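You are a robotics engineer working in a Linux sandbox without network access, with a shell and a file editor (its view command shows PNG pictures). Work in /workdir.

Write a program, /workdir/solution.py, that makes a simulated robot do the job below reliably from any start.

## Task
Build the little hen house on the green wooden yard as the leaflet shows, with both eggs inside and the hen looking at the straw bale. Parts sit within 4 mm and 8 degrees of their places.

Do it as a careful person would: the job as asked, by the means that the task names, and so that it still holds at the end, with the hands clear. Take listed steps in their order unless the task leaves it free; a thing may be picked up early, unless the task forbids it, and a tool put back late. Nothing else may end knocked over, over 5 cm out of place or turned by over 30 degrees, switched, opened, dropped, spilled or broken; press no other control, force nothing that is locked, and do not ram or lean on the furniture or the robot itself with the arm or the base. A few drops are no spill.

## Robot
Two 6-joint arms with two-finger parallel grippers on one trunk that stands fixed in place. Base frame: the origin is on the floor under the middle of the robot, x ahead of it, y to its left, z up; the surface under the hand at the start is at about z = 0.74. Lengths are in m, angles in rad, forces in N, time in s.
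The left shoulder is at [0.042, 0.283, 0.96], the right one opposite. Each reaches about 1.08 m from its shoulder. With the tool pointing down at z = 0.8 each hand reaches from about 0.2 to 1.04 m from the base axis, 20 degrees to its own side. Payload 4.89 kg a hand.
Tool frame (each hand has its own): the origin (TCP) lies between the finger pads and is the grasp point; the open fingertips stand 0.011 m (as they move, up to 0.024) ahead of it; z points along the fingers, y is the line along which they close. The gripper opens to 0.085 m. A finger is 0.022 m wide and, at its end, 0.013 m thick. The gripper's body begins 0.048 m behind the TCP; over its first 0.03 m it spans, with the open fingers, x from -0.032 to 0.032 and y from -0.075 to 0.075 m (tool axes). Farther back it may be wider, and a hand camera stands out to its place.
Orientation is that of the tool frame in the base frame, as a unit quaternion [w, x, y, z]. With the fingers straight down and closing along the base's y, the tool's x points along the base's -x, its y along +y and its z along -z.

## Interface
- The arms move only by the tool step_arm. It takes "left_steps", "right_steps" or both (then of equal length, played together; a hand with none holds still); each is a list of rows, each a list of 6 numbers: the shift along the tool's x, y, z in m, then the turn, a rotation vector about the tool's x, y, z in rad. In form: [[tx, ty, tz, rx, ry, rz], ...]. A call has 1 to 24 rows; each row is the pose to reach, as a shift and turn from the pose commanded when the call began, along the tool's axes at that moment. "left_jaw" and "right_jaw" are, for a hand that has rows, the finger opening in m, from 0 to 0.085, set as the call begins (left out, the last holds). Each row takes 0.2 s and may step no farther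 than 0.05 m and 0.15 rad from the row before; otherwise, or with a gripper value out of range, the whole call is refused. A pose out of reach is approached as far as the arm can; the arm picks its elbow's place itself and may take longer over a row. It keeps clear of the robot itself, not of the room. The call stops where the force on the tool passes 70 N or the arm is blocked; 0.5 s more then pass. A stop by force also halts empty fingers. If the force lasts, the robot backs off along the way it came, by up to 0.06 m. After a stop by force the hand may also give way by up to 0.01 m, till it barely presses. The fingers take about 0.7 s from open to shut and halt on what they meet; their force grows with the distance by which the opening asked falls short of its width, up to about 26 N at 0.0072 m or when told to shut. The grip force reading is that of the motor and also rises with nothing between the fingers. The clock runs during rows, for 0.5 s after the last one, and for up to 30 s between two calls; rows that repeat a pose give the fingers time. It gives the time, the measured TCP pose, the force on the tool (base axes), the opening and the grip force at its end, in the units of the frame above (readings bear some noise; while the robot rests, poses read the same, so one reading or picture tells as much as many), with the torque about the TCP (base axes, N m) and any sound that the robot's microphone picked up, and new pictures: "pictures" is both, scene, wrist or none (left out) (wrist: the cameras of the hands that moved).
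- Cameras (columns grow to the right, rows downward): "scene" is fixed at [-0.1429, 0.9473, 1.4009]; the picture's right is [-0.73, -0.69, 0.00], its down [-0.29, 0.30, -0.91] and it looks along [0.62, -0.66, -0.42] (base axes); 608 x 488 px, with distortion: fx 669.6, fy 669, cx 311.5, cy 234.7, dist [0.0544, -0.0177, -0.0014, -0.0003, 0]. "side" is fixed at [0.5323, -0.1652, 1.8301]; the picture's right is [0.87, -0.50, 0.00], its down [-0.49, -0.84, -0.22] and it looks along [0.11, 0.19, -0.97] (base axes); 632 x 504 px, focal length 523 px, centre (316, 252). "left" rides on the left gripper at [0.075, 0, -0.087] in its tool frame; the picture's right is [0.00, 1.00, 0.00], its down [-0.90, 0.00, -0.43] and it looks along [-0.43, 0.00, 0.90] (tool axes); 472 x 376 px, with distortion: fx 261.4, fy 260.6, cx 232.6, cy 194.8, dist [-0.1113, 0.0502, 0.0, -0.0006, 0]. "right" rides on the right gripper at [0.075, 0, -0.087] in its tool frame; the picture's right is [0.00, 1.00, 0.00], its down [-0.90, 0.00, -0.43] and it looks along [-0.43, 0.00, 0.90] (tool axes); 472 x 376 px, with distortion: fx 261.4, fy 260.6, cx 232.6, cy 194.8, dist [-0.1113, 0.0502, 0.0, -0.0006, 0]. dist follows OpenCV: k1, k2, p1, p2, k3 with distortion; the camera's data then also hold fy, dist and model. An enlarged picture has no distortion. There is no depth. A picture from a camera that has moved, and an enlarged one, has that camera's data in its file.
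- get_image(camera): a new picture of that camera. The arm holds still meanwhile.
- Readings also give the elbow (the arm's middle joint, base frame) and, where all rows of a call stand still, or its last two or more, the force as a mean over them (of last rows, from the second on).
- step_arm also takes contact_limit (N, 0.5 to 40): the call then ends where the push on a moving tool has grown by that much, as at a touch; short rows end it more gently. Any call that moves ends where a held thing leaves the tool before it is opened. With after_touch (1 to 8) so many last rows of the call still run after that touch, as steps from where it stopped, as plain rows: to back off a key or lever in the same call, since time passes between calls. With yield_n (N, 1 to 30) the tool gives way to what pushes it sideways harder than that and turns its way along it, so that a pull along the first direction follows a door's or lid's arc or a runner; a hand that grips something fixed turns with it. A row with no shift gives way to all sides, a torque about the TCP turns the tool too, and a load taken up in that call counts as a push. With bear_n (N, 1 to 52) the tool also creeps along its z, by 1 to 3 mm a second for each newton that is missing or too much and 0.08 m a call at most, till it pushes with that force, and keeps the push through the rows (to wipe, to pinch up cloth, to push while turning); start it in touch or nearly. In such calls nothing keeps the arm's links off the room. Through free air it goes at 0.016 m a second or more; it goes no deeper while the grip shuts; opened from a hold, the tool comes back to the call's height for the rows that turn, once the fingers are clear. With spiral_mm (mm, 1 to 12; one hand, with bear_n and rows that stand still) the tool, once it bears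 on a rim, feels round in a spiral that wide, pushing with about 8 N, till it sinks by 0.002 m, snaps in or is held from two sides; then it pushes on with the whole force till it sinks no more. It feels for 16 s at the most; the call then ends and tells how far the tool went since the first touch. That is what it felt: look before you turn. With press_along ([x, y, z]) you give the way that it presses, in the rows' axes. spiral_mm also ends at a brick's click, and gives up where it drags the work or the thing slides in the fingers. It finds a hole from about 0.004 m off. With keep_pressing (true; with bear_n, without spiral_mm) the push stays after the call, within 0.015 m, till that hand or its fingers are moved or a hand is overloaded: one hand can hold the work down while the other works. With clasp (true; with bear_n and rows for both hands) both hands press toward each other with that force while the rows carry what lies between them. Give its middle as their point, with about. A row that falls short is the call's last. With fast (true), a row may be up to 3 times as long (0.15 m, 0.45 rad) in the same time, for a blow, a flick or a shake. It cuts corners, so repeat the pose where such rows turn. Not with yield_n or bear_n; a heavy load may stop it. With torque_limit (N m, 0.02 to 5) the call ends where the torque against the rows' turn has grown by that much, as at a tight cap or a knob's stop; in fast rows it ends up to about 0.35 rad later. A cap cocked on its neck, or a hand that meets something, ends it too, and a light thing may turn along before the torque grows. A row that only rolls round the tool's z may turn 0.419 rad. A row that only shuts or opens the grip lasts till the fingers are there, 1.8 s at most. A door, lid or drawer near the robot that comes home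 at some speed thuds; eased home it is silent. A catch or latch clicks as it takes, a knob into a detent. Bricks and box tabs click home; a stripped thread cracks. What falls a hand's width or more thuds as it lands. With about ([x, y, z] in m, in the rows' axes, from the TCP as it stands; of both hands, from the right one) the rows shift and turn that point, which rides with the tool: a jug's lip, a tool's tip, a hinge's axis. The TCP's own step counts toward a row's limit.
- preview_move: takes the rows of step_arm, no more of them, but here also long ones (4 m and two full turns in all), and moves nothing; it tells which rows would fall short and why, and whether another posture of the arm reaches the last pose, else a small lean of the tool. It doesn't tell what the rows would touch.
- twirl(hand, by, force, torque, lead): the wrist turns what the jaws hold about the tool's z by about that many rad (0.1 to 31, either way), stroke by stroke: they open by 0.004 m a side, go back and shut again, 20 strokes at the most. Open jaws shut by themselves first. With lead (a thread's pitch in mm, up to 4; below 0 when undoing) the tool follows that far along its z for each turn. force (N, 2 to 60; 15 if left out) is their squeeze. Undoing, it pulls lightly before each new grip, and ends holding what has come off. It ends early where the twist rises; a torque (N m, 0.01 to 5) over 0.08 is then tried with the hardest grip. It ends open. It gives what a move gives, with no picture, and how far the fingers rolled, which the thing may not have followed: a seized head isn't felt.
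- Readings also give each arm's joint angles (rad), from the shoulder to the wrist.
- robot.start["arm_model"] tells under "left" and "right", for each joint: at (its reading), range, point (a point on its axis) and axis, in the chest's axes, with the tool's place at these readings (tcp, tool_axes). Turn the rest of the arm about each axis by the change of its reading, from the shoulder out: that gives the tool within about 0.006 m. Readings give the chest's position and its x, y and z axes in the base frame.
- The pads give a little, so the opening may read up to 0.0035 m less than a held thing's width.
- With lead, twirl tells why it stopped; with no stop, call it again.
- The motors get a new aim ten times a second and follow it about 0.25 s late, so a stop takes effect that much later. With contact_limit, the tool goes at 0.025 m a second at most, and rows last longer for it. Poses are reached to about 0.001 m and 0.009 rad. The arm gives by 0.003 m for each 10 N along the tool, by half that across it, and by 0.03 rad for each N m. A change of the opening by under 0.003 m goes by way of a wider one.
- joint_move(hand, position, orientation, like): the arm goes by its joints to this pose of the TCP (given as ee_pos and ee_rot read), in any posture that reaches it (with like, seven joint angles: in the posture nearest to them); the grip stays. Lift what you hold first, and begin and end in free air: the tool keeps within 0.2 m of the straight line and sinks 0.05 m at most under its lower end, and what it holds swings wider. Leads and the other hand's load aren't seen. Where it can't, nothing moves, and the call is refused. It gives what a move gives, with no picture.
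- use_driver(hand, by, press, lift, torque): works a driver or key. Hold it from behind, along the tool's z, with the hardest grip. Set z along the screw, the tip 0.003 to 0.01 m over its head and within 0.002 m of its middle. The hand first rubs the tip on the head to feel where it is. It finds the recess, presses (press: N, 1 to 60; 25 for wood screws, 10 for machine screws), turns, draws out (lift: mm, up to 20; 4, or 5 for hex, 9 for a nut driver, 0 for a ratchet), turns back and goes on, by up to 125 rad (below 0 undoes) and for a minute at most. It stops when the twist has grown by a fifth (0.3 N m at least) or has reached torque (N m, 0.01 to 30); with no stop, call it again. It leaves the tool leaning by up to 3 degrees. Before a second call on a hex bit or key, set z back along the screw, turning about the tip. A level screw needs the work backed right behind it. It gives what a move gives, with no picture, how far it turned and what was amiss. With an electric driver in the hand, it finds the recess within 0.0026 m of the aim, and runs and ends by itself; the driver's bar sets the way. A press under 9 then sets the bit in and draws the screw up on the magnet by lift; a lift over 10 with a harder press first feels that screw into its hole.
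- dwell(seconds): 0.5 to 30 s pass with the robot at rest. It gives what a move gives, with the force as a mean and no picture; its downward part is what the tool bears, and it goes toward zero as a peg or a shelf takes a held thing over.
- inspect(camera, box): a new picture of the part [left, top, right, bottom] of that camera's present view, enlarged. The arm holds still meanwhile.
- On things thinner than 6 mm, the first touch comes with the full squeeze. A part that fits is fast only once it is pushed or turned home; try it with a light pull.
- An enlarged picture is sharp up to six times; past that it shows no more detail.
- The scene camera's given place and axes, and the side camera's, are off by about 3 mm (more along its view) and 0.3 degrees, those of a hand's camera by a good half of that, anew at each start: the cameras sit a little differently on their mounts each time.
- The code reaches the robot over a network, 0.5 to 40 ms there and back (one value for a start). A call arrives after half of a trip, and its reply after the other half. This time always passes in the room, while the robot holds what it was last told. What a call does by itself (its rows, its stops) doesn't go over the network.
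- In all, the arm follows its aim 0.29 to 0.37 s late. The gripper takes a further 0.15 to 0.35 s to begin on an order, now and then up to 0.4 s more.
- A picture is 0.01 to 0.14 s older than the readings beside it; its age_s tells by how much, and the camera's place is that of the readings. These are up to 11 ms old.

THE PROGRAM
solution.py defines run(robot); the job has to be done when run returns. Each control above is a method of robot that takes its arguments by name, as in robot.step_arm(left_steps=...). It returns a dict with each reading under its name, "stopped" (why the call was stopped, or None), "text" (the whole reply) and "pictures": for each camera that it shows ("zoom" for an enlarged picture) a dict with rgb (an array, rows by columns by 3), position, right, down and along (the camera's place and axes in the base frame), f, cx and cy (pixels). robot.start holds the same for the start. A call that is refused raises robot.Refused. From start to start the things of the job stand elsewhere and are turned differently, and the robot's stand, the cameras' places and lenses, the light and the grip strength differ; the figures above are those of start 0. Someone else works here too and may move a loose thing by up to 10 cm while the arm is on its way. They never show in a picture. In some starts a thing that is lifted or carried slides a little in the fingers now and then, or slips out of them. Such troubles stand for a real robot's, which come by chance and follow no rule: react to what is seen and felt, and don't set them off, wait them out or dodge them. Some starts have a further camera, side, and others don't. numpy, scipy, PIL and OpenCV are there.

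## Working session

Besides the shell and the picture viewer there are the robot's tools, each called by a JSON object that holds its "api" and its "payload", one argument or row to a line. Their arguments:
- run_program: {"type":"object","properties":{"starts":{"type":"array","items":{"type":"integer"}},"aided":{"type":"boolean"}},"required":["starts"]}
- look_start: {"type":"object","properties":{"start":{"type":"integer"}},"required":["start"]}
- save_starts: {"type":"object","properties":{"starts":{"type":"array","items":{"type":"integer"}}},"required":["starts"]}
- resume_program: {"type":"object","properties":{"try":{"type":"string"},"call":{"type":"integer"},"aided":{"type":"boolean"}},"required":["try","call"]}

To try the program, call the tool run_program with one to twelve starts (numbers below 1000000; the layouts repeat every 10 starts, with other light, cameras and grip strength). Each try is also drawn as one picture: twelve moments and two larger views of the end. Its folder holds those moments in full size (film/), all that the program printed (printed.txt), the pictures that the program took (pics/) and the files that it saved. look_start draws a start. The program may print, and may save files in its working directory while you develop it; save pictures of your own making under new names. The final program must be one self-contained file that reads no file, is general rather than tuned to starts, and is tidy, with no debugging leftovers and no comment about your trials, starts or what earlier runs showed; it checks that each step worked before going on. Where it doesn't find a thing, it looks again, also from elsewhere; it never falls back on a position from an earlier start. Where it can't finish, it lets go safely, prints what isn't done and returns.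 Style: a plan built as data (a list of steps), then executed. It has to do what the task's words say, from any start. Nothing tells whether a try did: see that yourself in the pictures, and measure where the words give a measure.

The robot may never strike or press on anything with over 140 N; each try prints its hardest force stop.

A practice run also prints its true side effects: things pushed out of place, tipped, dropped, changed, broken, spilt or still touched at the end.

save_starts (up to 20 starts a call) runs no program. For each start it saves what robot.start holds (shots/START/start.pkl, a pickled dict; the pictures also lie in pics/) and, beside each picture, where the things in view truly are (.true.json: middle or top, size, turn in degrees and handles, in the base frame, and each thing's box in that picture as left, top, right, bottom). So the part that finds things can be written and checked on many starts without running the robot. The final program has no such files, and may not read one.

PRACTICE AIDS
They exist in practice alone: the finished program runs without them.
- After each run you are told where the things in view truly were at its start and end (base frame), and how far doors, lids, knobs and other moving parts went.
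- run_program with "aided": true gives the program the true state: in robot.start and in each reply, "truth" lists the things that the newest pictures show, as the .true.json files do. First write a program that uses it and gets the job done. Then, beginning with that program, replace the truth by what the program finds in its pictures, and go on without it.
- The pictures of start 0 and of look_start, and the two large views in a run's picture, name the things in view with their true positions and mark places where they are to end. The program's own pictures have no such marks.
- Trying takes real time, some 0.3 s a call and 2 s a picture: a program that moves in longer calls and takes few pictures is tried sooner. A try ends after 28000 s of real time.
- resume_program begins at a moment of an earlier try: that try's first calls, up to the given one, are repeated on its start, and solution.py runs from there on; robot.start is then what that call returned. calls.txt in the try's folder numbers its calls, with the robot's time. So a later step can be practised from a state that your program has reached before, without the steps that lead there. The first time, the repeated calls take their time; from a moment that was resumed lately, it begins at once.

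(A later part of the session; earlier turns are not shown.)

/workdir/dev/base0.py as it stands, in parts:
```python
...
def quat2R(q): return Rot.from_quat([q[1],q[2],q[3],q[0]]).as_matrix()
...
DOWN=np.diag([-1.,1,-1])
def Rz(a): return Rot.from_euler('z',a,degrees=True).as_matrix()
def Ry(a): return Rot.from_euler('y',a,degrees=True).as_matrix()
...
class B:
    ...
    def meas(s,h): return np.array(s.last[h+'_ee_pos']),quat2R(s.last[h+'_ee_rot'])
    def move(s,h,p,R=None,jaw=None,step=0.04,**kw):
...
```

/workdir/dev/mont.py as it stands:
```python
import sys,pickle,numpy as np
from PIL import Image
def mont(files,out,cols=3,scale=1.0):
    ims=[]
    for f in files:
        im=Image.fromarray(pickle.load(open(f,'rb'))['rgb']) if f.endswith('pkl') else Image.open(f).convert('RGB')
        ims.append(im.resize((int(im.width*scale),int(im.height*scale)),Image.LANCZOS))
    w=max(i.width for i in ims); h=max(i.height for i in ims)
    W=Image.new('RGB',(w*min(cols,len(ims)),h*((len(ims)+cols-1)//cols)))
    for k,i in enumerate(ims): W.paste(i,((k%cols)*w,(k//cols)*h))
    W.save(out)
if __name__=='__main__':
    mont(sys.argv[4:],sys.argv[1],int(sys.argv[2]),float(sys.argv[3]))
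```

View /workdir/v/m.png

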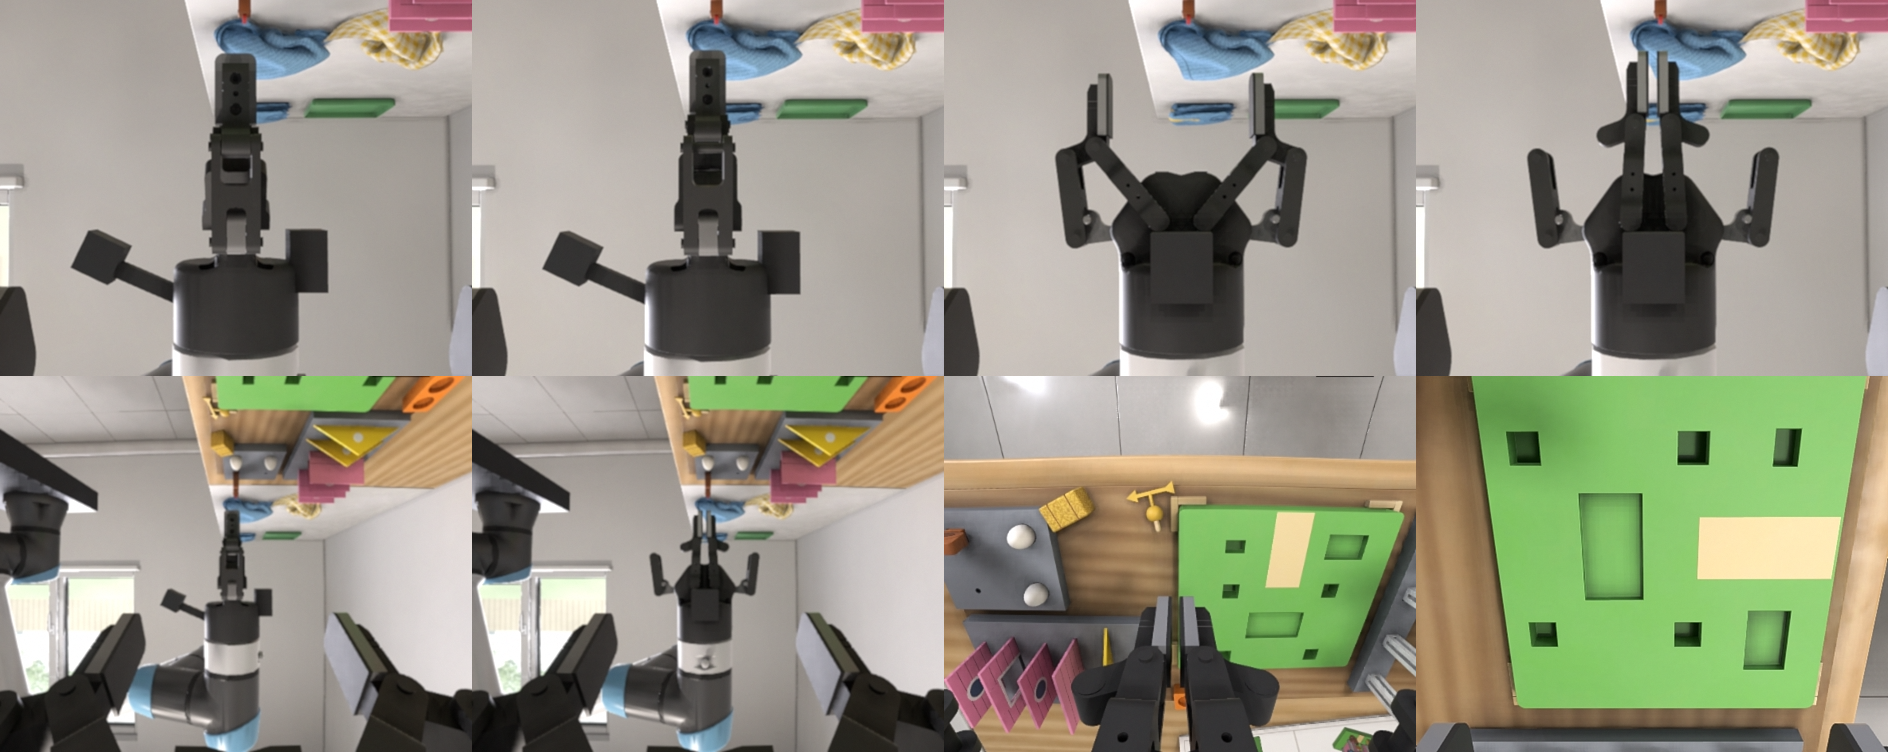

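```bash
cd /workdir; ls runs/005_start10/pics | grep right.png | tr '\n' ' '; python3 - <<'EOF'
import pickle,numpy as np,glob,sys,cv2,json
np.set_printoptions(precision=2,suppress=True,linewidth=200)
log=pickle.load(open('runs/005_start10/log.pkl','rb'))
fs=sorted(glob.glob('runs/005_start10/pics/*right.png'))[1:17]
ims=[cv2.GaussianBlur(cv2.imread(f,0),(0,0),0.8) for f in fs]
m=np.zeros_like(ims[0]);m[60:225,20:450]=255
pts=cv2.goodFeaturesToTrack(ims[0],150,0.02,6,mask=m)
K=np.array([[261.4,0,232.6],[0,260.6,194.8],[0,0,1]]);D=np.array([-0.1113,0.0502,0,-0.0006,0])
c0=log[0][4]; C0=np.c_[c0['right'],c0['down'],c0['along']]
def ground(p):
    n=cv2.undistortPoints(p,K,D)[:,0]; d=np.c_[n,np.ones(len(n))]@C0.T
    return d*((0.772-c0['position'][2])/d[:,2:])
g0=ground(pts)
sel=(abs(g0[:,0]+c0['position'][0]-0.7)<0.12)&(abs(g0[:,1]+c0['position'][1]-0.04)<0.1)
print(sel.sum())
for im,(p,e,q,j,c,f) in zip(ims,log):
    p1,st,_=cv2.calcOpticalFlowPyrLK(ims[0],im,pts,None,winSize=(13,13),criteria=(3,50,0.001))
    g=ground(p1)
    A=np.zeros((sel.sum(),2,3));A[:,0,0]=-1;A[:,1,1]=-1;A[:,:,2]=g0[sel,:2]/g0[sel,2:]
    x=np.linalg.lstsq(A.reshape(-1,3),(g-g0)[sel,:2].ravel(),rcond=None)[0]
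    print((p-log[0][0])*1000,(np.array(e)-log[0][1])*1000,(c['position']-c0['position'])*1000,x*1000)
EOF
```

```text
000_right.png 045_right.png 046_right.png 047_right.png 048_right.png 049_right.png 051_right.png 052_right.png 053_right.png 054_right.png 055_right.png 056_right.png 058_right.png 059_right.png 060_right.png 061_right.png 062_right.png 118_right.png 127_right.png 32
[0. 0. 0.] [0. 0. 0.] [0. 0. 0.] [0. 0. 0.]
[0.3 0.  0. ] [0. 0. 0.] [0. 0. 0.] [-0.01 -0.01 -0.06]
[0.6 0.  0. ] [0.  1.  0.8] [-0.2  0.6  1. ] [0.03 0.92 0.64]
[0.9 0.  0. ] [0.  0.  0.8] [-0.2 -0.4  1. ] [-0.04  0.05  0.69]
[1.2 0.  0. ] [1.3 1.2 0.9] [1.  0.8 1.1] [1.2  1.05 0.71]
[1.5 0.  0. ] [-0.1  0.3  2. ] [ 0.  -0.1  2. ] [0.22 0.16 1.86]
[1.8 0.  0. ] [0.  0.3 0.8] [ 0.  -0.2  1.1] [-0.    0.12  0.5 ]
[2.1 0.  0. ] [1.3 1.1 0.8] [1.1 0.7 1. ] [1.15 1.04 0.87]
[ 1.8  0.  -0.3] [-0.1  0.4  1. ] [-0.1 -0.3  1.1] [0.09 0.23 0.74]
[ 1.5  0.  -0.6] [-0.1  0.4  0.9] [-0.1 -0.3  1.1] [-0.01  0.24  0.68]
[ 1.2  0.  -0.9] [1.2 0.2 0.9] [ 1.  -0.3  0.9] [0.97 0.07 0.88]
[ 0.9  0.  -1.2] [-0.1  0.2 -0.3] [-0.2  0.   0. ] [-0.05  0.28  0.02]
[ 0.6  0.  -1.5] [ 0.   0.1 -0.3] [-0.1  0.  -0.1] [-0.04  0.19 -0.1 ]
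[ 0.3  0.  -1.8] [ 0.   0.1 -0.3] [-0.1  0.  -0.1] [-0.05  0.21 -0.12]
[ 0.   0.  -2.1] [-0.1  0.4 -1.1] [ 0.1 -0.1 -1.1] [ 0.01  0.23 -1.42]
[-0.3  0.  -2.4] [-1.   1.5 -1.4] [-1.1  1.  -0.9] [-1.64  1.45 -2.45]
```

```bash
cd /workdir; cat dev/base0.py > solution.py; cat >> solution.py <<'EOF'
def run(robot):
    b=B(robot)
    np.set_printoptions(precision=1,suppress=True,linewidth=200)
    f=open('out.txt','w')
    def rec(tag,r,R0):
        R=quat2R(r['right_ee_rot'])
        print(tag,np.array(r['right_ee_pos'])*1000,Rot.from_matrix(R@R0.T).as_rotvec()*1000,round(r['clock'],2),r['stopped'] or '',file=f)
    for yaw in (0,35):
        R0=Rz(yaw)@DOWN
        r=b.move('right',[0.7,-0.1,0.95],R0); rec('go',r,R0)
        for i in range(3): rec('dwell',robot.dwell(seconds=0.5),R0)
        for i in range(8): rec('zero',robot.step_arm(right_steps=[[0]*6]),R0)
        for i in range(3): rec('zero5',robot.step_arm(right_steps=[[0]*6]*5),R0)
        for i in range(10): rec('y.3',robot.step_arm(right_steps=[[0,0.0003,0,0,0,0]]),R0)
        for i in range(6): rec('y-1',robot.step_arm(right_steps=[[0,-0.001,0,0,0,0]]),R0)
        for i in range(6): rec('z5',robot.step_arm(right_steps=[[0,0,0.005,0,0,0]]),R0)
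        for i in range(6): rec('z-5c',robot.step_arm(right_steps=[[0,0,-0.005,0,0,0]],contact_limit=5),R0)
        for i in range(8): rec('rx2',robot.step_arm(right_steps=[[0,0,0,0.002,0,0]]),R0)
        for i in range(6): rec('y.3yield',robot.step_arm(right_steps=[[0,0.0003,0,0,0,0]],yield_n=5),R0)
        for i in range(6): rec('y.3c',robot.step_arm(right_steps=[[0,0.0003,0,0,0,0]],contact_limit=5),R0)
        b.last=robot.dwell(seconds=0.5); b.cmd['right']=b.meas('right')
    print(b.last['text'])
EOF
```

```text
(no output)
```

{"api": "run_program", "payload": {
  "starts": [10],
  "aided": true
}}

```text
start 10: the program ran to its end; ended at 119 s after 128 calls; force stops 0; side effects: none; picture: runs/006_start10/film.png
truly, at the start (base frame, m): grooved post middle [0.61, 0.202, 0.805], turned -90.0 degrees; grooved post middle [0.685, 0.202, 0.805], turned -90.0 degrees; grooved post middle [0.76, 0.202, 0.805], turned -90.0 degrees; grooved post middle [0.835, 0.202, 0.805], turned -90.0 degrees; plain wall middle [0.808, -0.235, 0.791], turned 0.0 degrees; window wall middle [0.808, -0.279, 0.791], turned 0.0 degrees; doorway wall middle [0.808, -0.323, 0.791], turned 0.0 degrees; window wall middle [0.808, -0.367, 0.791], turned 0.0 degrees; ceiling frame middle [0.669, 0.388, 0.753], turned 20.0 degrees; roof gable middle [0.808, -0.145, 0.786], turned 0.0 degrees; roof gable middle [0.808, -0.189, 0.786], turned 0.0 degrees; hen house roof middle [0.849, 0.422, 0.786], turned 92.0 degrees; weather vane middle [0.584, -0.122, 0.756], turned -77.0 degrees; nesting block middle [0.874, -0.067, 0.758], turned 94.0 degrees; wooden egg middle [0.68, -0.265, 0.776], turned -90.0 degrees; wooden egg middle [0.608, -0.265, 0.776],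 turned -90.0 degrees
truly, at the end (base frame, m): grooved post middle [0.61, 0.202, 0.805], turned -90.0 degrees; grooved post middle [0.685, 0.202, 0.805], turned -90.0 degrees; grooved post middle [0.76, 0.202, 0.805], turned -90.0 degrees; grooved post middle [0.835, 0.202, 0.805], turned -90.0 degrees; plain wall middle [0.808, -0.235, 0.791], turned 0.0 degrees; window wall middle [0.808, -0.279, 0.791], turned 0.0 degrees; doorway wall middle [0.808, -0.323, 0.791], turned 0.0 degrees; window wall middle [0.808, -0.367, 0.791], turned 0.0 degrees; ceiling frame middle [0.669, 0.388, 0.753], turned 20.0 degrees; roof gable middle [0.808, -0.145, 0.786], turned 0.0 degrees; roof gable middle [0.808, -0.189, 0.786], turned 0.0 degrees; hen house roof middle [0.849, 0.422, 0.786], turned 92.0 degrees; weather vane middle [0.584, -0.122, 0.756], turned -77.0 degrees; nesting block middle [0.874, -0.067, 0.758], turned 94.0 degrees; wooden egg middle [0.68, -0.265, 0.776], turned -90.0 degrees; wooden egg middle [0.608, -0.265, 0.776], turned -90.0 degrees
clock: 118.5
left_ee_pos: [0.6007, 0.2139, 1.0262]
left_ee_rot: [0.0, 0.0, 1.0, 0.0]
left_ft_force: [-0.1, 0.0, -0.4]
left_mean force: [-0.01, 0.19, -0.06]
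left_ft_torque: [0.02, 0.0, -0.01]
left_width: 0.0854
left_grip_force: 0.1
left_joint angles: [0.131, 0.204, 0.0, 1.646, 1.85, 1.571, 0.131]
left_elbow: [0.1442, 0.4009, 1.3743]
right_ee_pos: [0.6989, -0.0988, 0.9494]
right_ee_rot: [0.005, -0.301, 0.954, -0.006]
right_ft_force: [-0.5, 0.4, 0.0]
right_mean force: [0.36, -0.03, 0.14]
right_ft_torque: [-0.04, -0.02, -0.01]
right_width: 0.0851
right_grip_force: 0.0
right_joint angles: [0.281, 0.571, 0.0, 1.33, 1.911, 1.583, -0.33]
right_elbow: [0.2768, -0.3502, 1.3197]
chest position: [-0.0001, -0.0, 0.9601]
chest axes: [[1.0, 0.0, 0.0], [0.0, 1.0, 0.0], [0.0, 0.0, 1.0]]
```

```bash
cd /workdir; pr -2 -t -w 170 runs/006*/out.txt
```

```text
go [ 701.2 -101.4  949.4] [-2.	2.  0.] 1.9					     go [ 701.3 -100.1	950.2] [ 1.2 -3.8  2.9] 61.0
dwell [ 701.3 -101.5  949.1] [0. 0. 0.] 3.0					     dwell [ 701.3 -100.1  950.1] [ 1.2 -3.8  0.4] 62.0
dwell [ 701.3 -101.5  949.1] [0. 0. 0.] 4.0					     dwell [ 701.3 -100.1  950.1] [ 1.2 -3.8  0.4] 63.1
dwell [ 701.3 -101.4  949.1] [0. 0. 0.] 5.1					     dwell [ 701.3 -100.1  950.1] [ 1.2 -3.8  0.4] 64.1
zero [ 701.3 -101.5  949.1] [0. 0. 0.] 5.9					     zero [ 701.3 -100.1  950.1] [ 1.2 -3.8  0.4] 65.0
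zero [ 701.3 -101.4  949.1] [0. 0. 0.] 6.8					     zero [ 701.3 -100.1  950.1] [ 1.2 -3.8  0.4] 65.9
zero [ 701.3 -101.5  949.1] [0. 0. 0.] 7.7					     zero [ 701.3 -100.1  950.1] [ 1.2 -3.8  0.4] 66.7
zero [ 701.3 -101.5  949.1] [0. 0. 0.] 8.5					     zero [ 701.3 -100.1  950.1] [ 1.2 -3.8  0.4] 67.6
zero [ 701.3 -101.5  949.1] [0. 0. 0.] 9.4					     zero [ 701.3 -100.1  950.1] [ 1.2 -3.8  0.4] 68.4
zero [ 701.3 -101.5  949.1] [0. 0. 0.] 10.2					     zero [ 701.3 -100.1  950.1] [ 1.2 -3.8  0.4] 69.3
zero [ 701.3 -101.5  949.1] [0. 0. 0.] 11.1					     zero [ 701.3 -100.1  950.1] [ 1.2 -3.8  0.4] 70.2
zero [ 701.3 -101.5  949.1] [0. 0. 0.] 12.0					     zero [ 701.3 -100.1  950.1] [ 1.2 -3.8  0.4] 71.0
zero5 [ 701.3 -101.5  949.1] [0. 0. 0.] 13.6					     zero5 [ 701.3 -100.1  950.1] [ 1.2 -3.8  0.4] 72.7
zero5 [ 701.3 -101.4  949.1] [0. 0. 0.] 15.3					     zero5 [ 701.3 -100.1  950.1] [ 1.2 -3.8  0.4] 74.3
zero5 [ 701.3 -101.4  949.1] [0. 0. 0.] 16.9					     zero5 [ 701.3 -100.1  950.1] [ 1.2 -3.8  0.4] 76.0
y.3 [ 701.2 -100.6  949.4] [0. 0. 0.] 17.8					     y.3 [700.3 -99.9 950. ] [ 1.2 -3.8	 0.4] 76.9
y.3 [ 700.4 -100.5  949.3] [0. 0. 0.] 18.7					     y.3 [ 699.2 -100.1	 949.9] [ 1.2 -3.8  0.4] 77.7
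y.3 [700.5 -99.3 950.1] [0. 0. 0.] 19.5						     y.3 [ 699.2 -100.1	 950. ] [ 1.2 -3.8  0.4] 78.6
y.3 [699.6 -98.1 950.1] [0. 0. 0.] 20.4						     y.3 [699.3 -98.9 950. ] [ 1.2 -3.8	 0.4] 79.4
y.3 [699.6 -98.1 950.1] [0. 0. 0.] 21.3						     y.3 [699.3 -99.  950. ] [ 1.2 -3.8	 0.4] 80.3
y.3 [700.  -97.9 950.2] [0. 0. 0.] 22.1						     y.3 [699.3 -99.  950. ] [ 1.2 -3.8	 0.4] 81.2
y.3 [699.3 -98.5 951.2] [0. 0. 0.] 23.0						     y.3 [698.3 -98.9 950. ] [ 1.2 -3.8	 0.4] 82.0
y.3 [699.8 -97.2 950.1] [0. 0. 0.] 23.8						     y.3 [698.3 -97.7 950. ] [ 1.2 -3.8	 0.4] 82.9
y.3 [699.8 -97.3 950. ] [0. 0. 0.] 24.7						     y.3 [698.3 -97.8 949.9] [ 1.2 -3.8	 0.4] 83.7
y.3 [699.8 -97.3 950. ] [0. 0. 0.] 25.6						     y.3 [698.3 -97.7 949.9] [ 1.2 -3.8	 0.4] 84.6
y-1 [699.2 -98.3 950. ] [0. 0. 0.] 26.4						     y-1 [698.3 -97.7 949.9] [ 1.2 -3.8	 0.4] 85.5
y-1 [700.3 -99.4 950.1] [0. 0. 0.] 27.3						     y-1 [699.3 -99.  950. ] [ 1.2 -3.8	 0.4] 86.3
y-1 [ 700.2 -100.5  950.2] [0. 0. 0.] 28.1					     y-1 [ 700.2 -100.3	 950.1] [ 1.2 -3.8  0.4] 87.2
y-1 [ 700.1 -100.4  950.2] [0. 0. 0.] 29.0					     y-1 [ 701.3 -101.1	 950. ] [ 1.2 -3.8  0.4] 88.0
y-1 [ 699.9 -102.3  950.1] [0. 0. 0.] 29.9					     y-1 [ 701.3 -101.1	 950.1] [ 1.2 -3.8  0.4] 88.9
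y-1 [ 699.9 -103.4  949.9] [0. 0. 0.] 30.7					     y-1 [ 703.1 -103.	 950.3] [ 1.2 -3.8  0.4] 89.8
z5 [ 700.2 -102.3  945.1] [0. 0. 0.] 31.6					     z5 [ 703.2 -103.1	944.9] [ 1.2 -3.8  0.4] 90.6
z5 [ 699.9 -102.5  940. ] [0. 0. 0.] 32.5					     z5 [ 703.3 -102.3	939.7] [ 1.2 -3.8  0.4] 91.5
z5 [ 700.3 -102.3  934.7] [0. 0. 0.] 33.3					     z5 [ 703.3 -102.2	934.5] [ 1.2 -3.8  0.4] 92.4
z5 [ 699.1 -102.2  929.6] [0. 0. 0.] 34.2					     z5 [ 702.1 -102.3	930.3] [ 1.2 -3.8  0.4] 93.2
z5 [ 699.2 -101.8  925.3] [0. 0. 0.] 35.0					     z5 [ 702.2 -103.1	925.3] [ 1.2 -3.8  0.4] 94.1
z5 [ 700.5 -102.5  919. ] [0. 0. 0.] 35.9					     z5 [ 702.3 -103.1	919.9] [ 1.2 -3.8  0.4] 94.9
z-5c [ 700.6 -102.4  924.3] [0. 0. 0.] 36.8					     z-5c [ 702.2 -103.3  925. ] [ 1.2 -3.8  0.4] 95.8
z-5c [ 700.7 -102.4  929.5] [0. 0. 0.] 37.6					     z-5c [ 701.5 -101.9  930. ] [ 1.2 -3.8  0.4] 96.7
z-5c [ 700.6 -102.3  934.8] [0. 0. 0.] 38.5					     z-5c [ 701.3 -101.9  936.8] [ 1.8 -5.7  0.4] 97.5
z-5c [ 701.4 -102.5  939. ] [0. 0. 0.] 39.3					     z-5c [ 701.2 -103.2  940.8] [ 1.2 -3.8  0.4] 98.4
z-5c [ 700.4 -102.3  944.1] [0. 0. 0.] 40.2					     z-5c [ 701.2 -103.	  945.2] [ 1.2 -3.8  0.4] 99.2
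z-5c [ 700.3 -103.6  949.7] [0. 0. 0.] 41.1					     z-5c [ 701.9 -103.3  950.1] [ 1.8 -5.7  0.4] 100.1
rx2 [ 700.2 -103.6  949.6] [0. 0. 0.] 41.9					     rx2 [ 701.6 -103.2	 950.2] [ 1.2 -3.8  0.4] 101.0
rx2 [ 700.1 -103.5  950.6] [0. 0. 0.] 42.8					     rx2 [ 701.6 -102.	 950.3] [ 1.2 -3.8  0.4] 101.8
rx2 [ 700.1 -103.6  950.6] [-8.	 2.  0.] 43.6					     rx2 [ 701.6 -102.8	 950.3] [ 1.2 -3.8  0.4] 102.7
rx2 [ 699.3 -103.4  949.5] [-8.	 0.  0.] 44.5					     rx2 [ 700.6 -103.	 949.5] [ 1.2 -3.8  0.4] 103.5
rx2 [ 700.1 -103.5  950.5] [-8.	 2.  0.] 45.4					     rx2 [ 701.6 -102.3	 950.3] [-7.  -4.3  0.4] 104.5
rx2 [ 700.4 -102.5  949.3] [-8.	 0.  0.] 46.2					     rx2 [ 700.9 -101.9	 950.5] [-9.5 -3.   0.4] 105.4
rx2 [ 700.2 -103.3  949.7] [-8.	 0.  0.] 47.1					     rx2 [ 700.7 -101.9	 950.4] [ -8.4 -13.1   0.4] 106.2
rx2 [ 699.3 -103.1  949.6] [-18.   2.	0.] 48.0				     rx2 [ 701.6 -102.1	 950.5] [ -8.4 -13.1   0.4] 107.1
y.3yield [ 699.4 -103.2	 949.6] [-18.	2.   0.] 48.8				     y.3yield [ 701.5 -102.1  950.4] [ -8.4 -13.1   0.4] 108.0
y.3yield [ 699.6 -102.3	 949.5] [-18.	2.   0.] 49.7				     y.3yield [ 700.7 -102.   950.3] [ -8.4 -13.1   0.4] 108.8
y.3yield [ 699.6 -102.4	 949.6] [-18.	2.   0.] 50.5				     y.3yield [ 700.7 -102.   950.3] [ -8.4 -13.1   0.4] 109.7
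y.3yield [ 699.6 -102.4	 949.6] [-18.	2.   0.] 51.4				     y.3yield [ 700.8 -101.   950.6] [ -8.4 -13.1   0.4] 110.5
y.3yield [ 699.6 -101.1	 949.4] [-18.	2.   0.] 52.3				     y.3yield [ 700.8 -101.1  950.5] [ -8.4 -13.1   0.4] 111.4
y.3yield [ 699.7 -101.2	 949.5] [-18.	2.   0.] 53.1				     y.3yield [ 700.8 -101.1  950.5] [ -8.4 -13.1   0.4] 112.3
y.3c [ 699.7 -101.2  949.5] [-18.   2.	 0.] 54.0				     y.3c [699.7 -99.8 950.4] [ -8.4 -13.1   0.4] 113.1
y.3c [ 699.7 -101.2  949.5] [-18.   2.	 0.] 54.9				     y.3c [698.9 -99.8 949.2] [ -8.4 -13.1   0.4] 114.0
y.3c [ 698.7 -100.2  949.6] [-18.   2.	 0.] 55.7				     y.3c [698.9 -99.8 950.4] [ -8.4 -13.1   0.4] 114.8
y.3c [ 699.4 -100.5  949.7] [-18.   2.	 0.] 56.6				     y.3c [698.9 -99.8 950.4] [ -8.4 -13.1   0.4] 115.7
y.3c [ 699.4 -100.4  949.7] [-18.   2.	 0.] 57.4				     y.3c [698.5 -99.7 949.4] [ -8.4 -13.1   0.4] 116.6
y.3c [699.6 -99.3 949.6] [-18.	 2.   0.] 58.3					     y.3c [698.9 -98.7 949.4] [ -8.4 -13.1   0.4] 117.4
```

```bash
cd /workdir; cat dev/base0.py > solution.py; cat >> solution.py <<'EOF'
def run(robot):
    b=B(robot)
    log=[]
    def go(tag,p,R0,**k):
        r=b.move('right',p,R0,**k); log.append((tag,np.array(p),R0,np.array(r['right_ee_pos']),quat2R(r['right_ee_rot'])))
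    R0=DOWN; P=np.array([0.7,-0.1,0.95])
    go('go',P,R0)
    for i in range(12): go('ab',P+[0,0,0.004*(i%2)],R0)
    for i in range(40): go('x',P+[0.0001*i,0,0],R0)
    for i in range(40): go('x',P+[0.0001*(40-i),0,0],R0)
    for i in range(30): go('z',P+[0,0,-0.0005*i],R0)
    R0=Rz(30)@Ry(-20)@DOWN
    go('go',P,R0)
    for i in range(12): go('ab',P+[0,0,0.004*(i%2)],R0)
    for i in range(40): go('x',P+[0.0001*i,0,0],R0)
    for i in range(30): go('z',P+[0,0,-0.0005*i],R0)
    for i in range(30): go('r',P,Rz(0.05*i)@R0)
    for i in range(30): go('r',P,Ry(0.05*i)@R0)
    pickle.dump(log,open('log.pkl','wb'))
EOF
```

```text
(no output)
```

{"api": "run_program", "payload": {
  "starts": [20],
  "aided": true
}}

```text
start 20: the program ran to its end; ended at 224 s after 266 calls; force stops 0; side effects: none; picture: runs/007_start20/film.png
truly, at the start (base frame, m): grooved post middle [0.61, 0.202, 0.805], turned -90.0 degrees; grooved post middle [0.685, 0.202, 0.805], turned -90.0 degrees; grooved post middle [0.76, 0.202, 0.805], turned -90.0 degrees; grooved post middle [0.835, 0.202, 0.805], turned -90.0 degrees; plain wall middle [0.808, -0.235, 0.791], turned 0.0 degrees; window wall middle [0.808, -0.279, 0.791], turned 0.0 degrees; doorway wall middle [0.808, -0.323, 0.791], turned 0.0 degrees; window wall middle [0.808, -0.367, 0.791], turned 0.0 degrees; ceiling frame middle [0.669, 0.388, 0.753], turned 20.0 degrees; roof gable middle [0.808, -0.145, 0.786], turned 0.0 degrees; roof gable middle [0.808, -0.189, 0.786], turned 0.0 degrees; hen house roof middle [0.849, 0.422, 0.786], turned 92.0 degrees; weather vane middle [0.584, -0.122, 0.756], turned -77.0 degrees; nesting block middle [0.874, -0.067, 0.758], turned 94.0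 degrees; wooden egg middle [0.68, -0.265, 0.776], turned -90.0 degrees; wooden egg middle [0.608, -0.265, 0.776], turned -90.0 degrees
truly, at the end (base frame, m): grooved post middle [0.61, 0.202, 0.805], turned -90.0 degrees; grooved post middle [0.685, 0.202, 0.805], turned -90.0 degrees; grooved post middle [0.76, 0.202, 0.805], turned -90.0 degrees; grooved post middle [0.835, 0.202, 0.805], turned -90.0 degrees; plain wall middle [0.808, -0.235, 0.791], turned 0.0 degrees; window wall middle [0.808, -0.279, 0.791], turned 0.0 degrees; doorway wall middle [0.808, -0.323, 0.791], turned 0.0 degrees; window wall middle [0.808, -0.367, 0.791], turned 0.0 degrees; ceiling frame middle [0.669, 0.388, 0.753], turned 20.0 degrees; roof gable middle [0.808, -0.145, 0.786], turned 0.0 degrees; roof gable middle [0.808, -0.189, 0.786], turned 0.0 degrees; hen house roof middle [0.849, 0.422, 0.786], turned 92.0 degrees; weather vane middle [0.584, -0.122, 0.756], turned -77.0 degrees; nesting block middle [0.874, -0.067, 0.758], turned 94.0 degrees; wooden egg middle [0.68, -0.265, 0.776], turned -90.0 degrees; wooden egg middle [0.608, -0.265, 0.776], turned -90.0 degrees
```

```bash
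cd /workdir; python3 -c "import matplotlib" ; cat > dev/plot.py <<'EOF'
import cv2,numpy as np
def plot(series,out,w=1500,h=220):
    im=np.full((h*len(series),w,3),255,np.uint8)
    cols=[(0,0,220),(0,150,0),(220,0,0),(0,150,200),(150,0,150),(90,90,90)]
    for k,(name,Y) in enumerate(series):
        Y=np.array(Y,float).reshape(len(Y),-1); lo,hi=np.nanmin(Y),np.nanmax(Y); hi=max(hi,lo+1e-9)
        f=lambda y:int(k*h+h-8-(y-lo)/(hi-lo)*(h-16))
        st=10**np.floor(np.log10((hi-lo)/2))
        for g in np.arange(np.ceil(lo/st)*st,hi,st):
            cv2.line(im,(40,f(g)),(w,f(g)),(220,220,220)); cv2.putText(im,'%.3g'%round(g,6),(0,f(g)+4),0,0.35,(0,0,0))
        for c in range(Y.shape[1]):
            pts=np.array([(45+int(i*(w-50)/len(Y)),f(y)) for i,y in enumerate(Y[:,c])])
            cv2.polylines(im,[pts],False,cols[c%6])
            for p in pts: cv2.circle(im,tuple(p),2,cols[c%6],-1)
        cv2.putText(im,name,(50,k*h+15),0,0.5,(0,0,0)); cv2.line(im,(0,k*h),(w,k*h),(0,0,0))
    cv2.imwrite(out,im)
EOF
python3 - <<'EOF'
import pickle,numpy as np,sys,glob
sys.path.insert(0,'dev')
from base0 import *; from plot import plot
L=pickle.load(open(glob.glob('runs/007*/log.pkl')[0],'rb'))
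P=np.array([0.7,-0.1,0.95])
c=np.array([l[1]-P for l in L])*1000; m=np.array([l[3]-P for l in L])*1000
r=np.array([Rot.from_matrix(l[4]@l[2].T).as_rotvec() for l in L])*1000
plot([('x',np.c_[m[:,0],c[:,0]]),('y',np.c_[m[:,1],c[:,1]]),('zerr',m[:,2]-c[:,2]),('rot',r)],'v/m.png')
EOF
```

```text
Traceback (most recent call last):
  File "<string>", line 1, in <module>
    import matplotlib
ModuleNotFoundError: No module named 'matplotlib'
```

View /workdir/v/m.png

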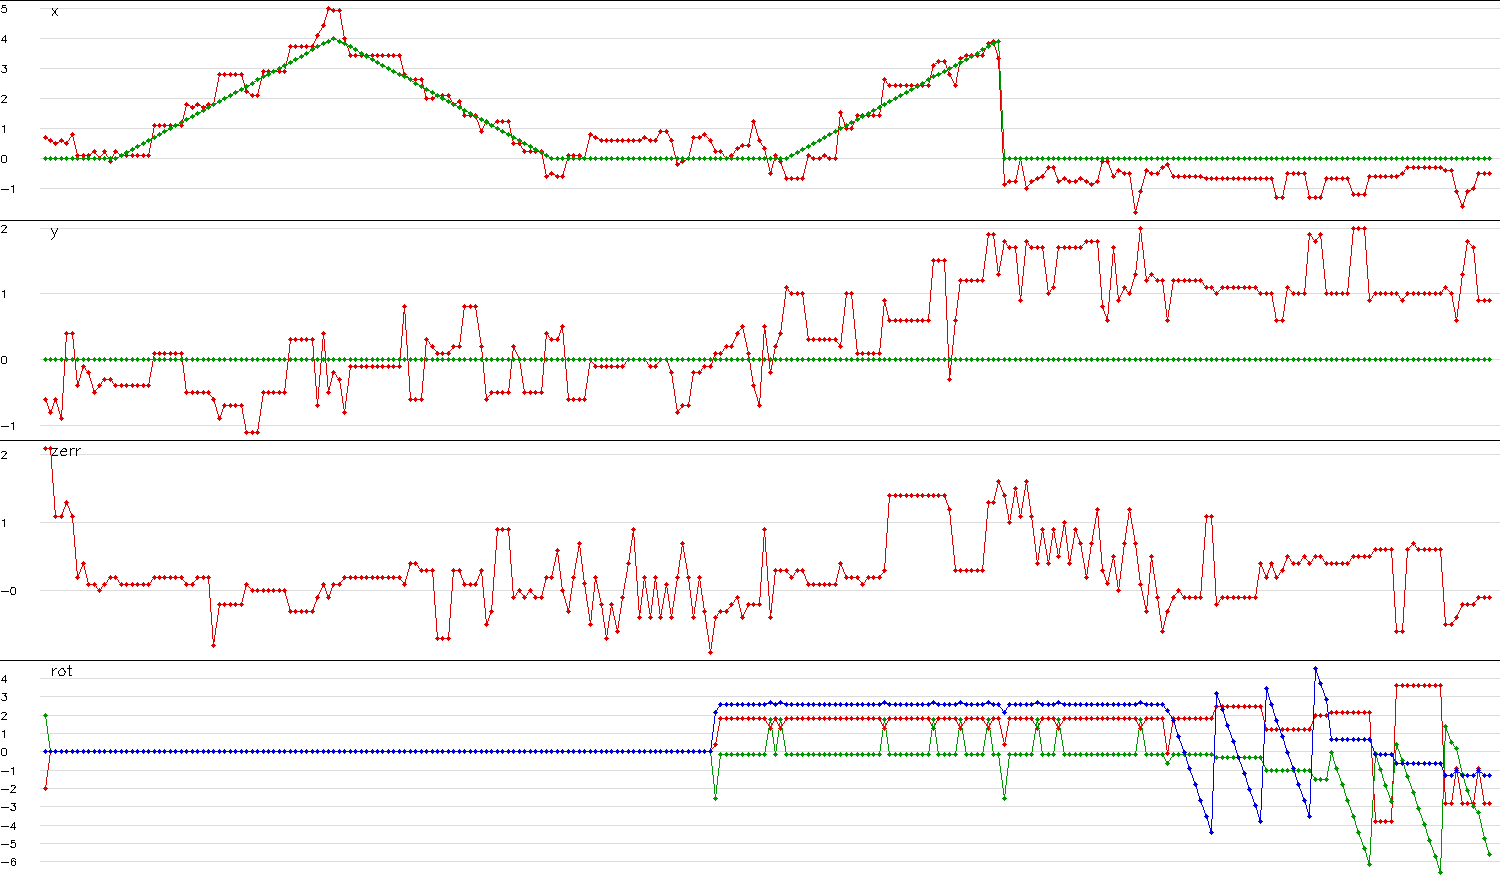

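```bash
cd /workdir
mkdir -p src; cat > src/10_shapes.py <<'EOF'
import itertools
from dataclasses import dataclass, field

import cv2
import numpy as np
from scipy.spatial import ConvexHull
from scipy.spatial.transform import Rotation

MM = 0.001
DEG = np.pi / 180
UP = np.array([0.0, 0.0, 1.0])


# ---------------------------------------------------------------- poses

def pose(position=(0, 0, 0), rotation=np.eye(3)):
    matrix = np.eye(4)
    matrix[:3, :3], matrix[:3, 3] = rotation, position
    return matrix


def shift(x=0.0, y=0.0, z=0.0):
    return pose((x, y, z))


def turn(axis, degrees):
    return pose(rotation=Rotation.from_euler(axis, degrees, degrees=True).as_matrix())


def from_rotvec(vector):
    return Rotation.from_rotvec(vector).as_matrix()


def to_rotvec(rotation):
    return Rotation.from_matrix(rotation).as_rotvec()


def inverse(matrix):
    return pose(-matrix[:3, :3].T @ matrix[:3, 3], matrix[:3, :3].T)


def apply(matrix, points):
    return np.asarray(points) @ matrix[:3, :3].T + matrix[:3, 3]


def nudged(matrix, twist):
    """The pose shifted and turned about its own origin, along the base's axes."""
    return pose(matrix[:3, 3] + twist[:3], from_rotvec(twist[3:]) @ matrix[:3, :3])


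def difference(goal, matrix):
    """The twist that nudges a pose onto the goal."""
    return np.r_[goal[:3, 3] - matrix[:3, 3], to_rotvec(goal[:3, :3] @ matrix[:3, :3].T)]


def norm(vectors):
    return np.linalg.norm(vectors, axis=-1)


def unit(vectors):
    return vectors / np.maximum(norm(vectors), 1e-12)[..., None]


def heading(vector):
    return np.arctan2(vector[1], vector[0]) / DEG


def tilt(matrix):
    return np.arccos(np.clip(matrix[2, 2], -1, 1)) / DEG


# ---------------------------------------------------------------- shapes

class Solid:
    """The convex hull of points given in mm, less any convex holes."""

    def __init__(self, points, colour=None, holes=()):
        points = np.asarray(points, float) * MM
        hull = ConvexHull(points)
        _, first, face = np.unique(hull.equations.round(6) + 0.0, axis=0, return_index=True, return_inverse=True)
        self.normals, self.offsets = hull.equations[first, :3], hull.equations[first, 3]
        self.corners, self.colour, self.holes = points[hull.vertices], colour, holes
        self.centre = (points.min(0) + points.max(0)) / 2
        self.radius = norm(points - self.centre).max()
        edges, sides = [], []
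        for index, (triangle, neighbours) in enumerate(zip(hull.simplices, hull.neighbors)):
            for k, other in enumerate(neighbours):
                if face[index] < face[other]:
                    edges.append(points[np.delete(triangle, k)])
                    sides.append((face[index], face[other]))
        self.edges, self.sides = np.array(edges), np.array(sides)

    def span(self, origin, rays):
        """Where each ray enters and leaves the hull, and through which faces."""
        slope = rays @ self.normals.T
        slope[slope == 0] = 1e-12
        depth = -(self.normals @ origin + self.offsets) / slope
        entering, leaving = np.where(slope < 0, depth, -np.inf), np.where(slope > 0, depth, np.inf)
        return entering.max(1), leaving.min(1), entering.argmax(1), leaving.argmin(1)

    def cast(self, origin, rays):
        """The distance along each ray to the surface, and the surface's normal there."""
        near, far, face, _ = self.span(origin, rays)
        normal = self.normals[face]
        for hole in self.holes:
            begin, end, _, wall = hole.span(origin, rays)
            inside = (begin <= near + 1e-6) & (near < end)
            near[inside], normal[inside] = end[inside], -hole.normals[wall[inside]]
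        return np.where((near < far - 1e-6) & (near > 0), near, np.inf), normal

    def distance(self, points):
        """A lower bound on each point's distance from the solid, negative inside it."""
        distance = (points @ self.normals.T + self.offsets).max(-1)
        for hole in self.holes:
            upright = np.abs(hole.normals[:, 2]) < 0.99
            room = -(points @ hole.normals[upright].T + hole.offsets[upright]).max(-1)
            distance = np.maximum(distance, np.minimum(room, points[..., 2] - hole.corners[:, 2].min()))
        return distance


class Shape:
    """A rigid body made of solids."""

    def __init__(self, *solids):
        self.solids = solids
        self.corners = np.vstack([solid.corners for solid in solids])
        self.centre = (self.corners.min(0) + self.corners.max(0)) / 2
        self.radius = norm(self.corners - self.centre).max()


@dataclass(eq=False)
class Thing:
    name: str
    shape: Shape
    pose: np.ndarray

    @property
    def centre(self):
        return apply(self.pose, self.shape.centre)

    def at(self, matrix):
        return Thing(self.name, self.shape, matrix)


def box(x, y, z):
    """The corners of a box; each extent is a range, or a width about zero."""
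    return list(itertools.product(*[(-s / 2, s / 2) if np.isscalar(s) else s for s in (x, y, z)]))


def moved(points, x=0.0, y=0.0, z=0.0):
    return np.asarray(points, float) + (x, y, z)


def ring(a, b=None, sides=20):
    angles = np.arange(sides) * 2 * np.pi / sides
    return np.c_[a * np.cos(angles), (b or a) * np.sin(angles)]


def lathe(*profile, sides=20):
    """The points of a body turned about z, from (radius, height) pairs."""
    return np.vstack([np.c_[ring(radius, sides=sides), np.full(sides, height)] for radius, height in profile])


def sheet(outline, thickness):
    """The points of an outline in x and z, given a thickness along y."""
    return [(x, y, z) for x, z in outline for y in (-thickness / 2, thickness / 2)]


def slab(length, width, heights, rounding):
    """The points of a box whose upright edges are rounded."""
    arc = ring(rounding, sides=12)
    outline = [(np.sign(sx) * (length / 2 - rounding) + x, np.sign(sy) * (width / 2 - rounding) + y)
               for sx in (-1, 1) for sy in (-1, 1) for x, y in arc]
    return [(x, y, z) for x, y in outline for z in heights]


def cast(things, origin, rays):
    """For unit rays from one origin: distance, index of the thing hit (-1: none), its colour and normal."""
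    depth, owner = np.full(len(rays), np.inf), np.full(len(rays), -1)
    colour, normal = np.full(len(rays), '', dtype='<U8'), np.zeros((len(rays), 3))

    def passing(centre, radius, directions):
        return np.flatnonzero(centre @ centre - np.maximum(directions @ centre, 0) ** 2 < radius ** 2)

    for index, thing in enumerate(things):
        near = passing(thing.centre - origin, thing.shape.radius, rays)
        if not len(near):
            continue
        start, directions = apply(inverse(thing.pose), origin), rays[near] @ thing.pose[:3, :3]
        for solid in thing.shape.solids:
            some = passing(solid.centre - start, solid.radius, directions)
            if len(some):
                distance, facing = solid.cast(start, directions[some])
                closer = distance < depth[near[some]]
                hit = near[some][closer]
                depth[hit], owner[hit], colour[hit] = distance[closer], index, solid.colour
                normal[hit] = facing[closer] @ thing.pose[:3, :3].T
    return depth, owner, colour, normal
EOF
python3 - <<'EOF'
import pickle,numpy as np,cv2
# rectified yard
def rect(p,z,x0,x1,y0,y1,s):
    C=np.c_[p['right'],p['down'],p['along']]
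    X,Y=np.meshgrid(np.arange(x0,x1,s),np.arange(y0,y1,s),indexing='ij')
    v=(np.dstack([X,Y,np.full_like(X,z)])-p['position'])@C
    return cv2.remap(p['rgb'],(p['f']*v[...,0]/v[...,2]+p['cx']).astype('f'),(p['f']*v[...,1]/v[...,2]+p['cy']).astype('f'),cv2.INTER_LINEAR)
ps=[pickle.load(open(f'runs/005_start10/right{k:02d}.pkl','rb')) for k in range(12)]
for z in np.arange(0.766,0.781,0.001):
    R=np.array([rect(p,z,0.6,0.8,-0.05,0.13,0.001).astype(float) for p in ps])
    g=(R[...,1]-R[...,0])>30; g&=R[...,1]>0.8*np.median(R[...,1],axis=(1,2),keepdims=True)
    print(round(z,3),round(g.std(0).mean(),4),end='; ')
EOF
```

```text
0.766 0.1669; 0.767 0.1596; 0.768 0.1527; 0.769 0.1459; 0.77 0.1392; 0.771 0.1338; 0.772 0.1287; 0.773 0.1233; 0.774 0.1193; 0.775 0.118; 0.776 0.1224; 0.777 0.1289; 0.778 0.1385; 0.779 0.1457; 0.78 0.1554; 0.781 0.1634; 
```

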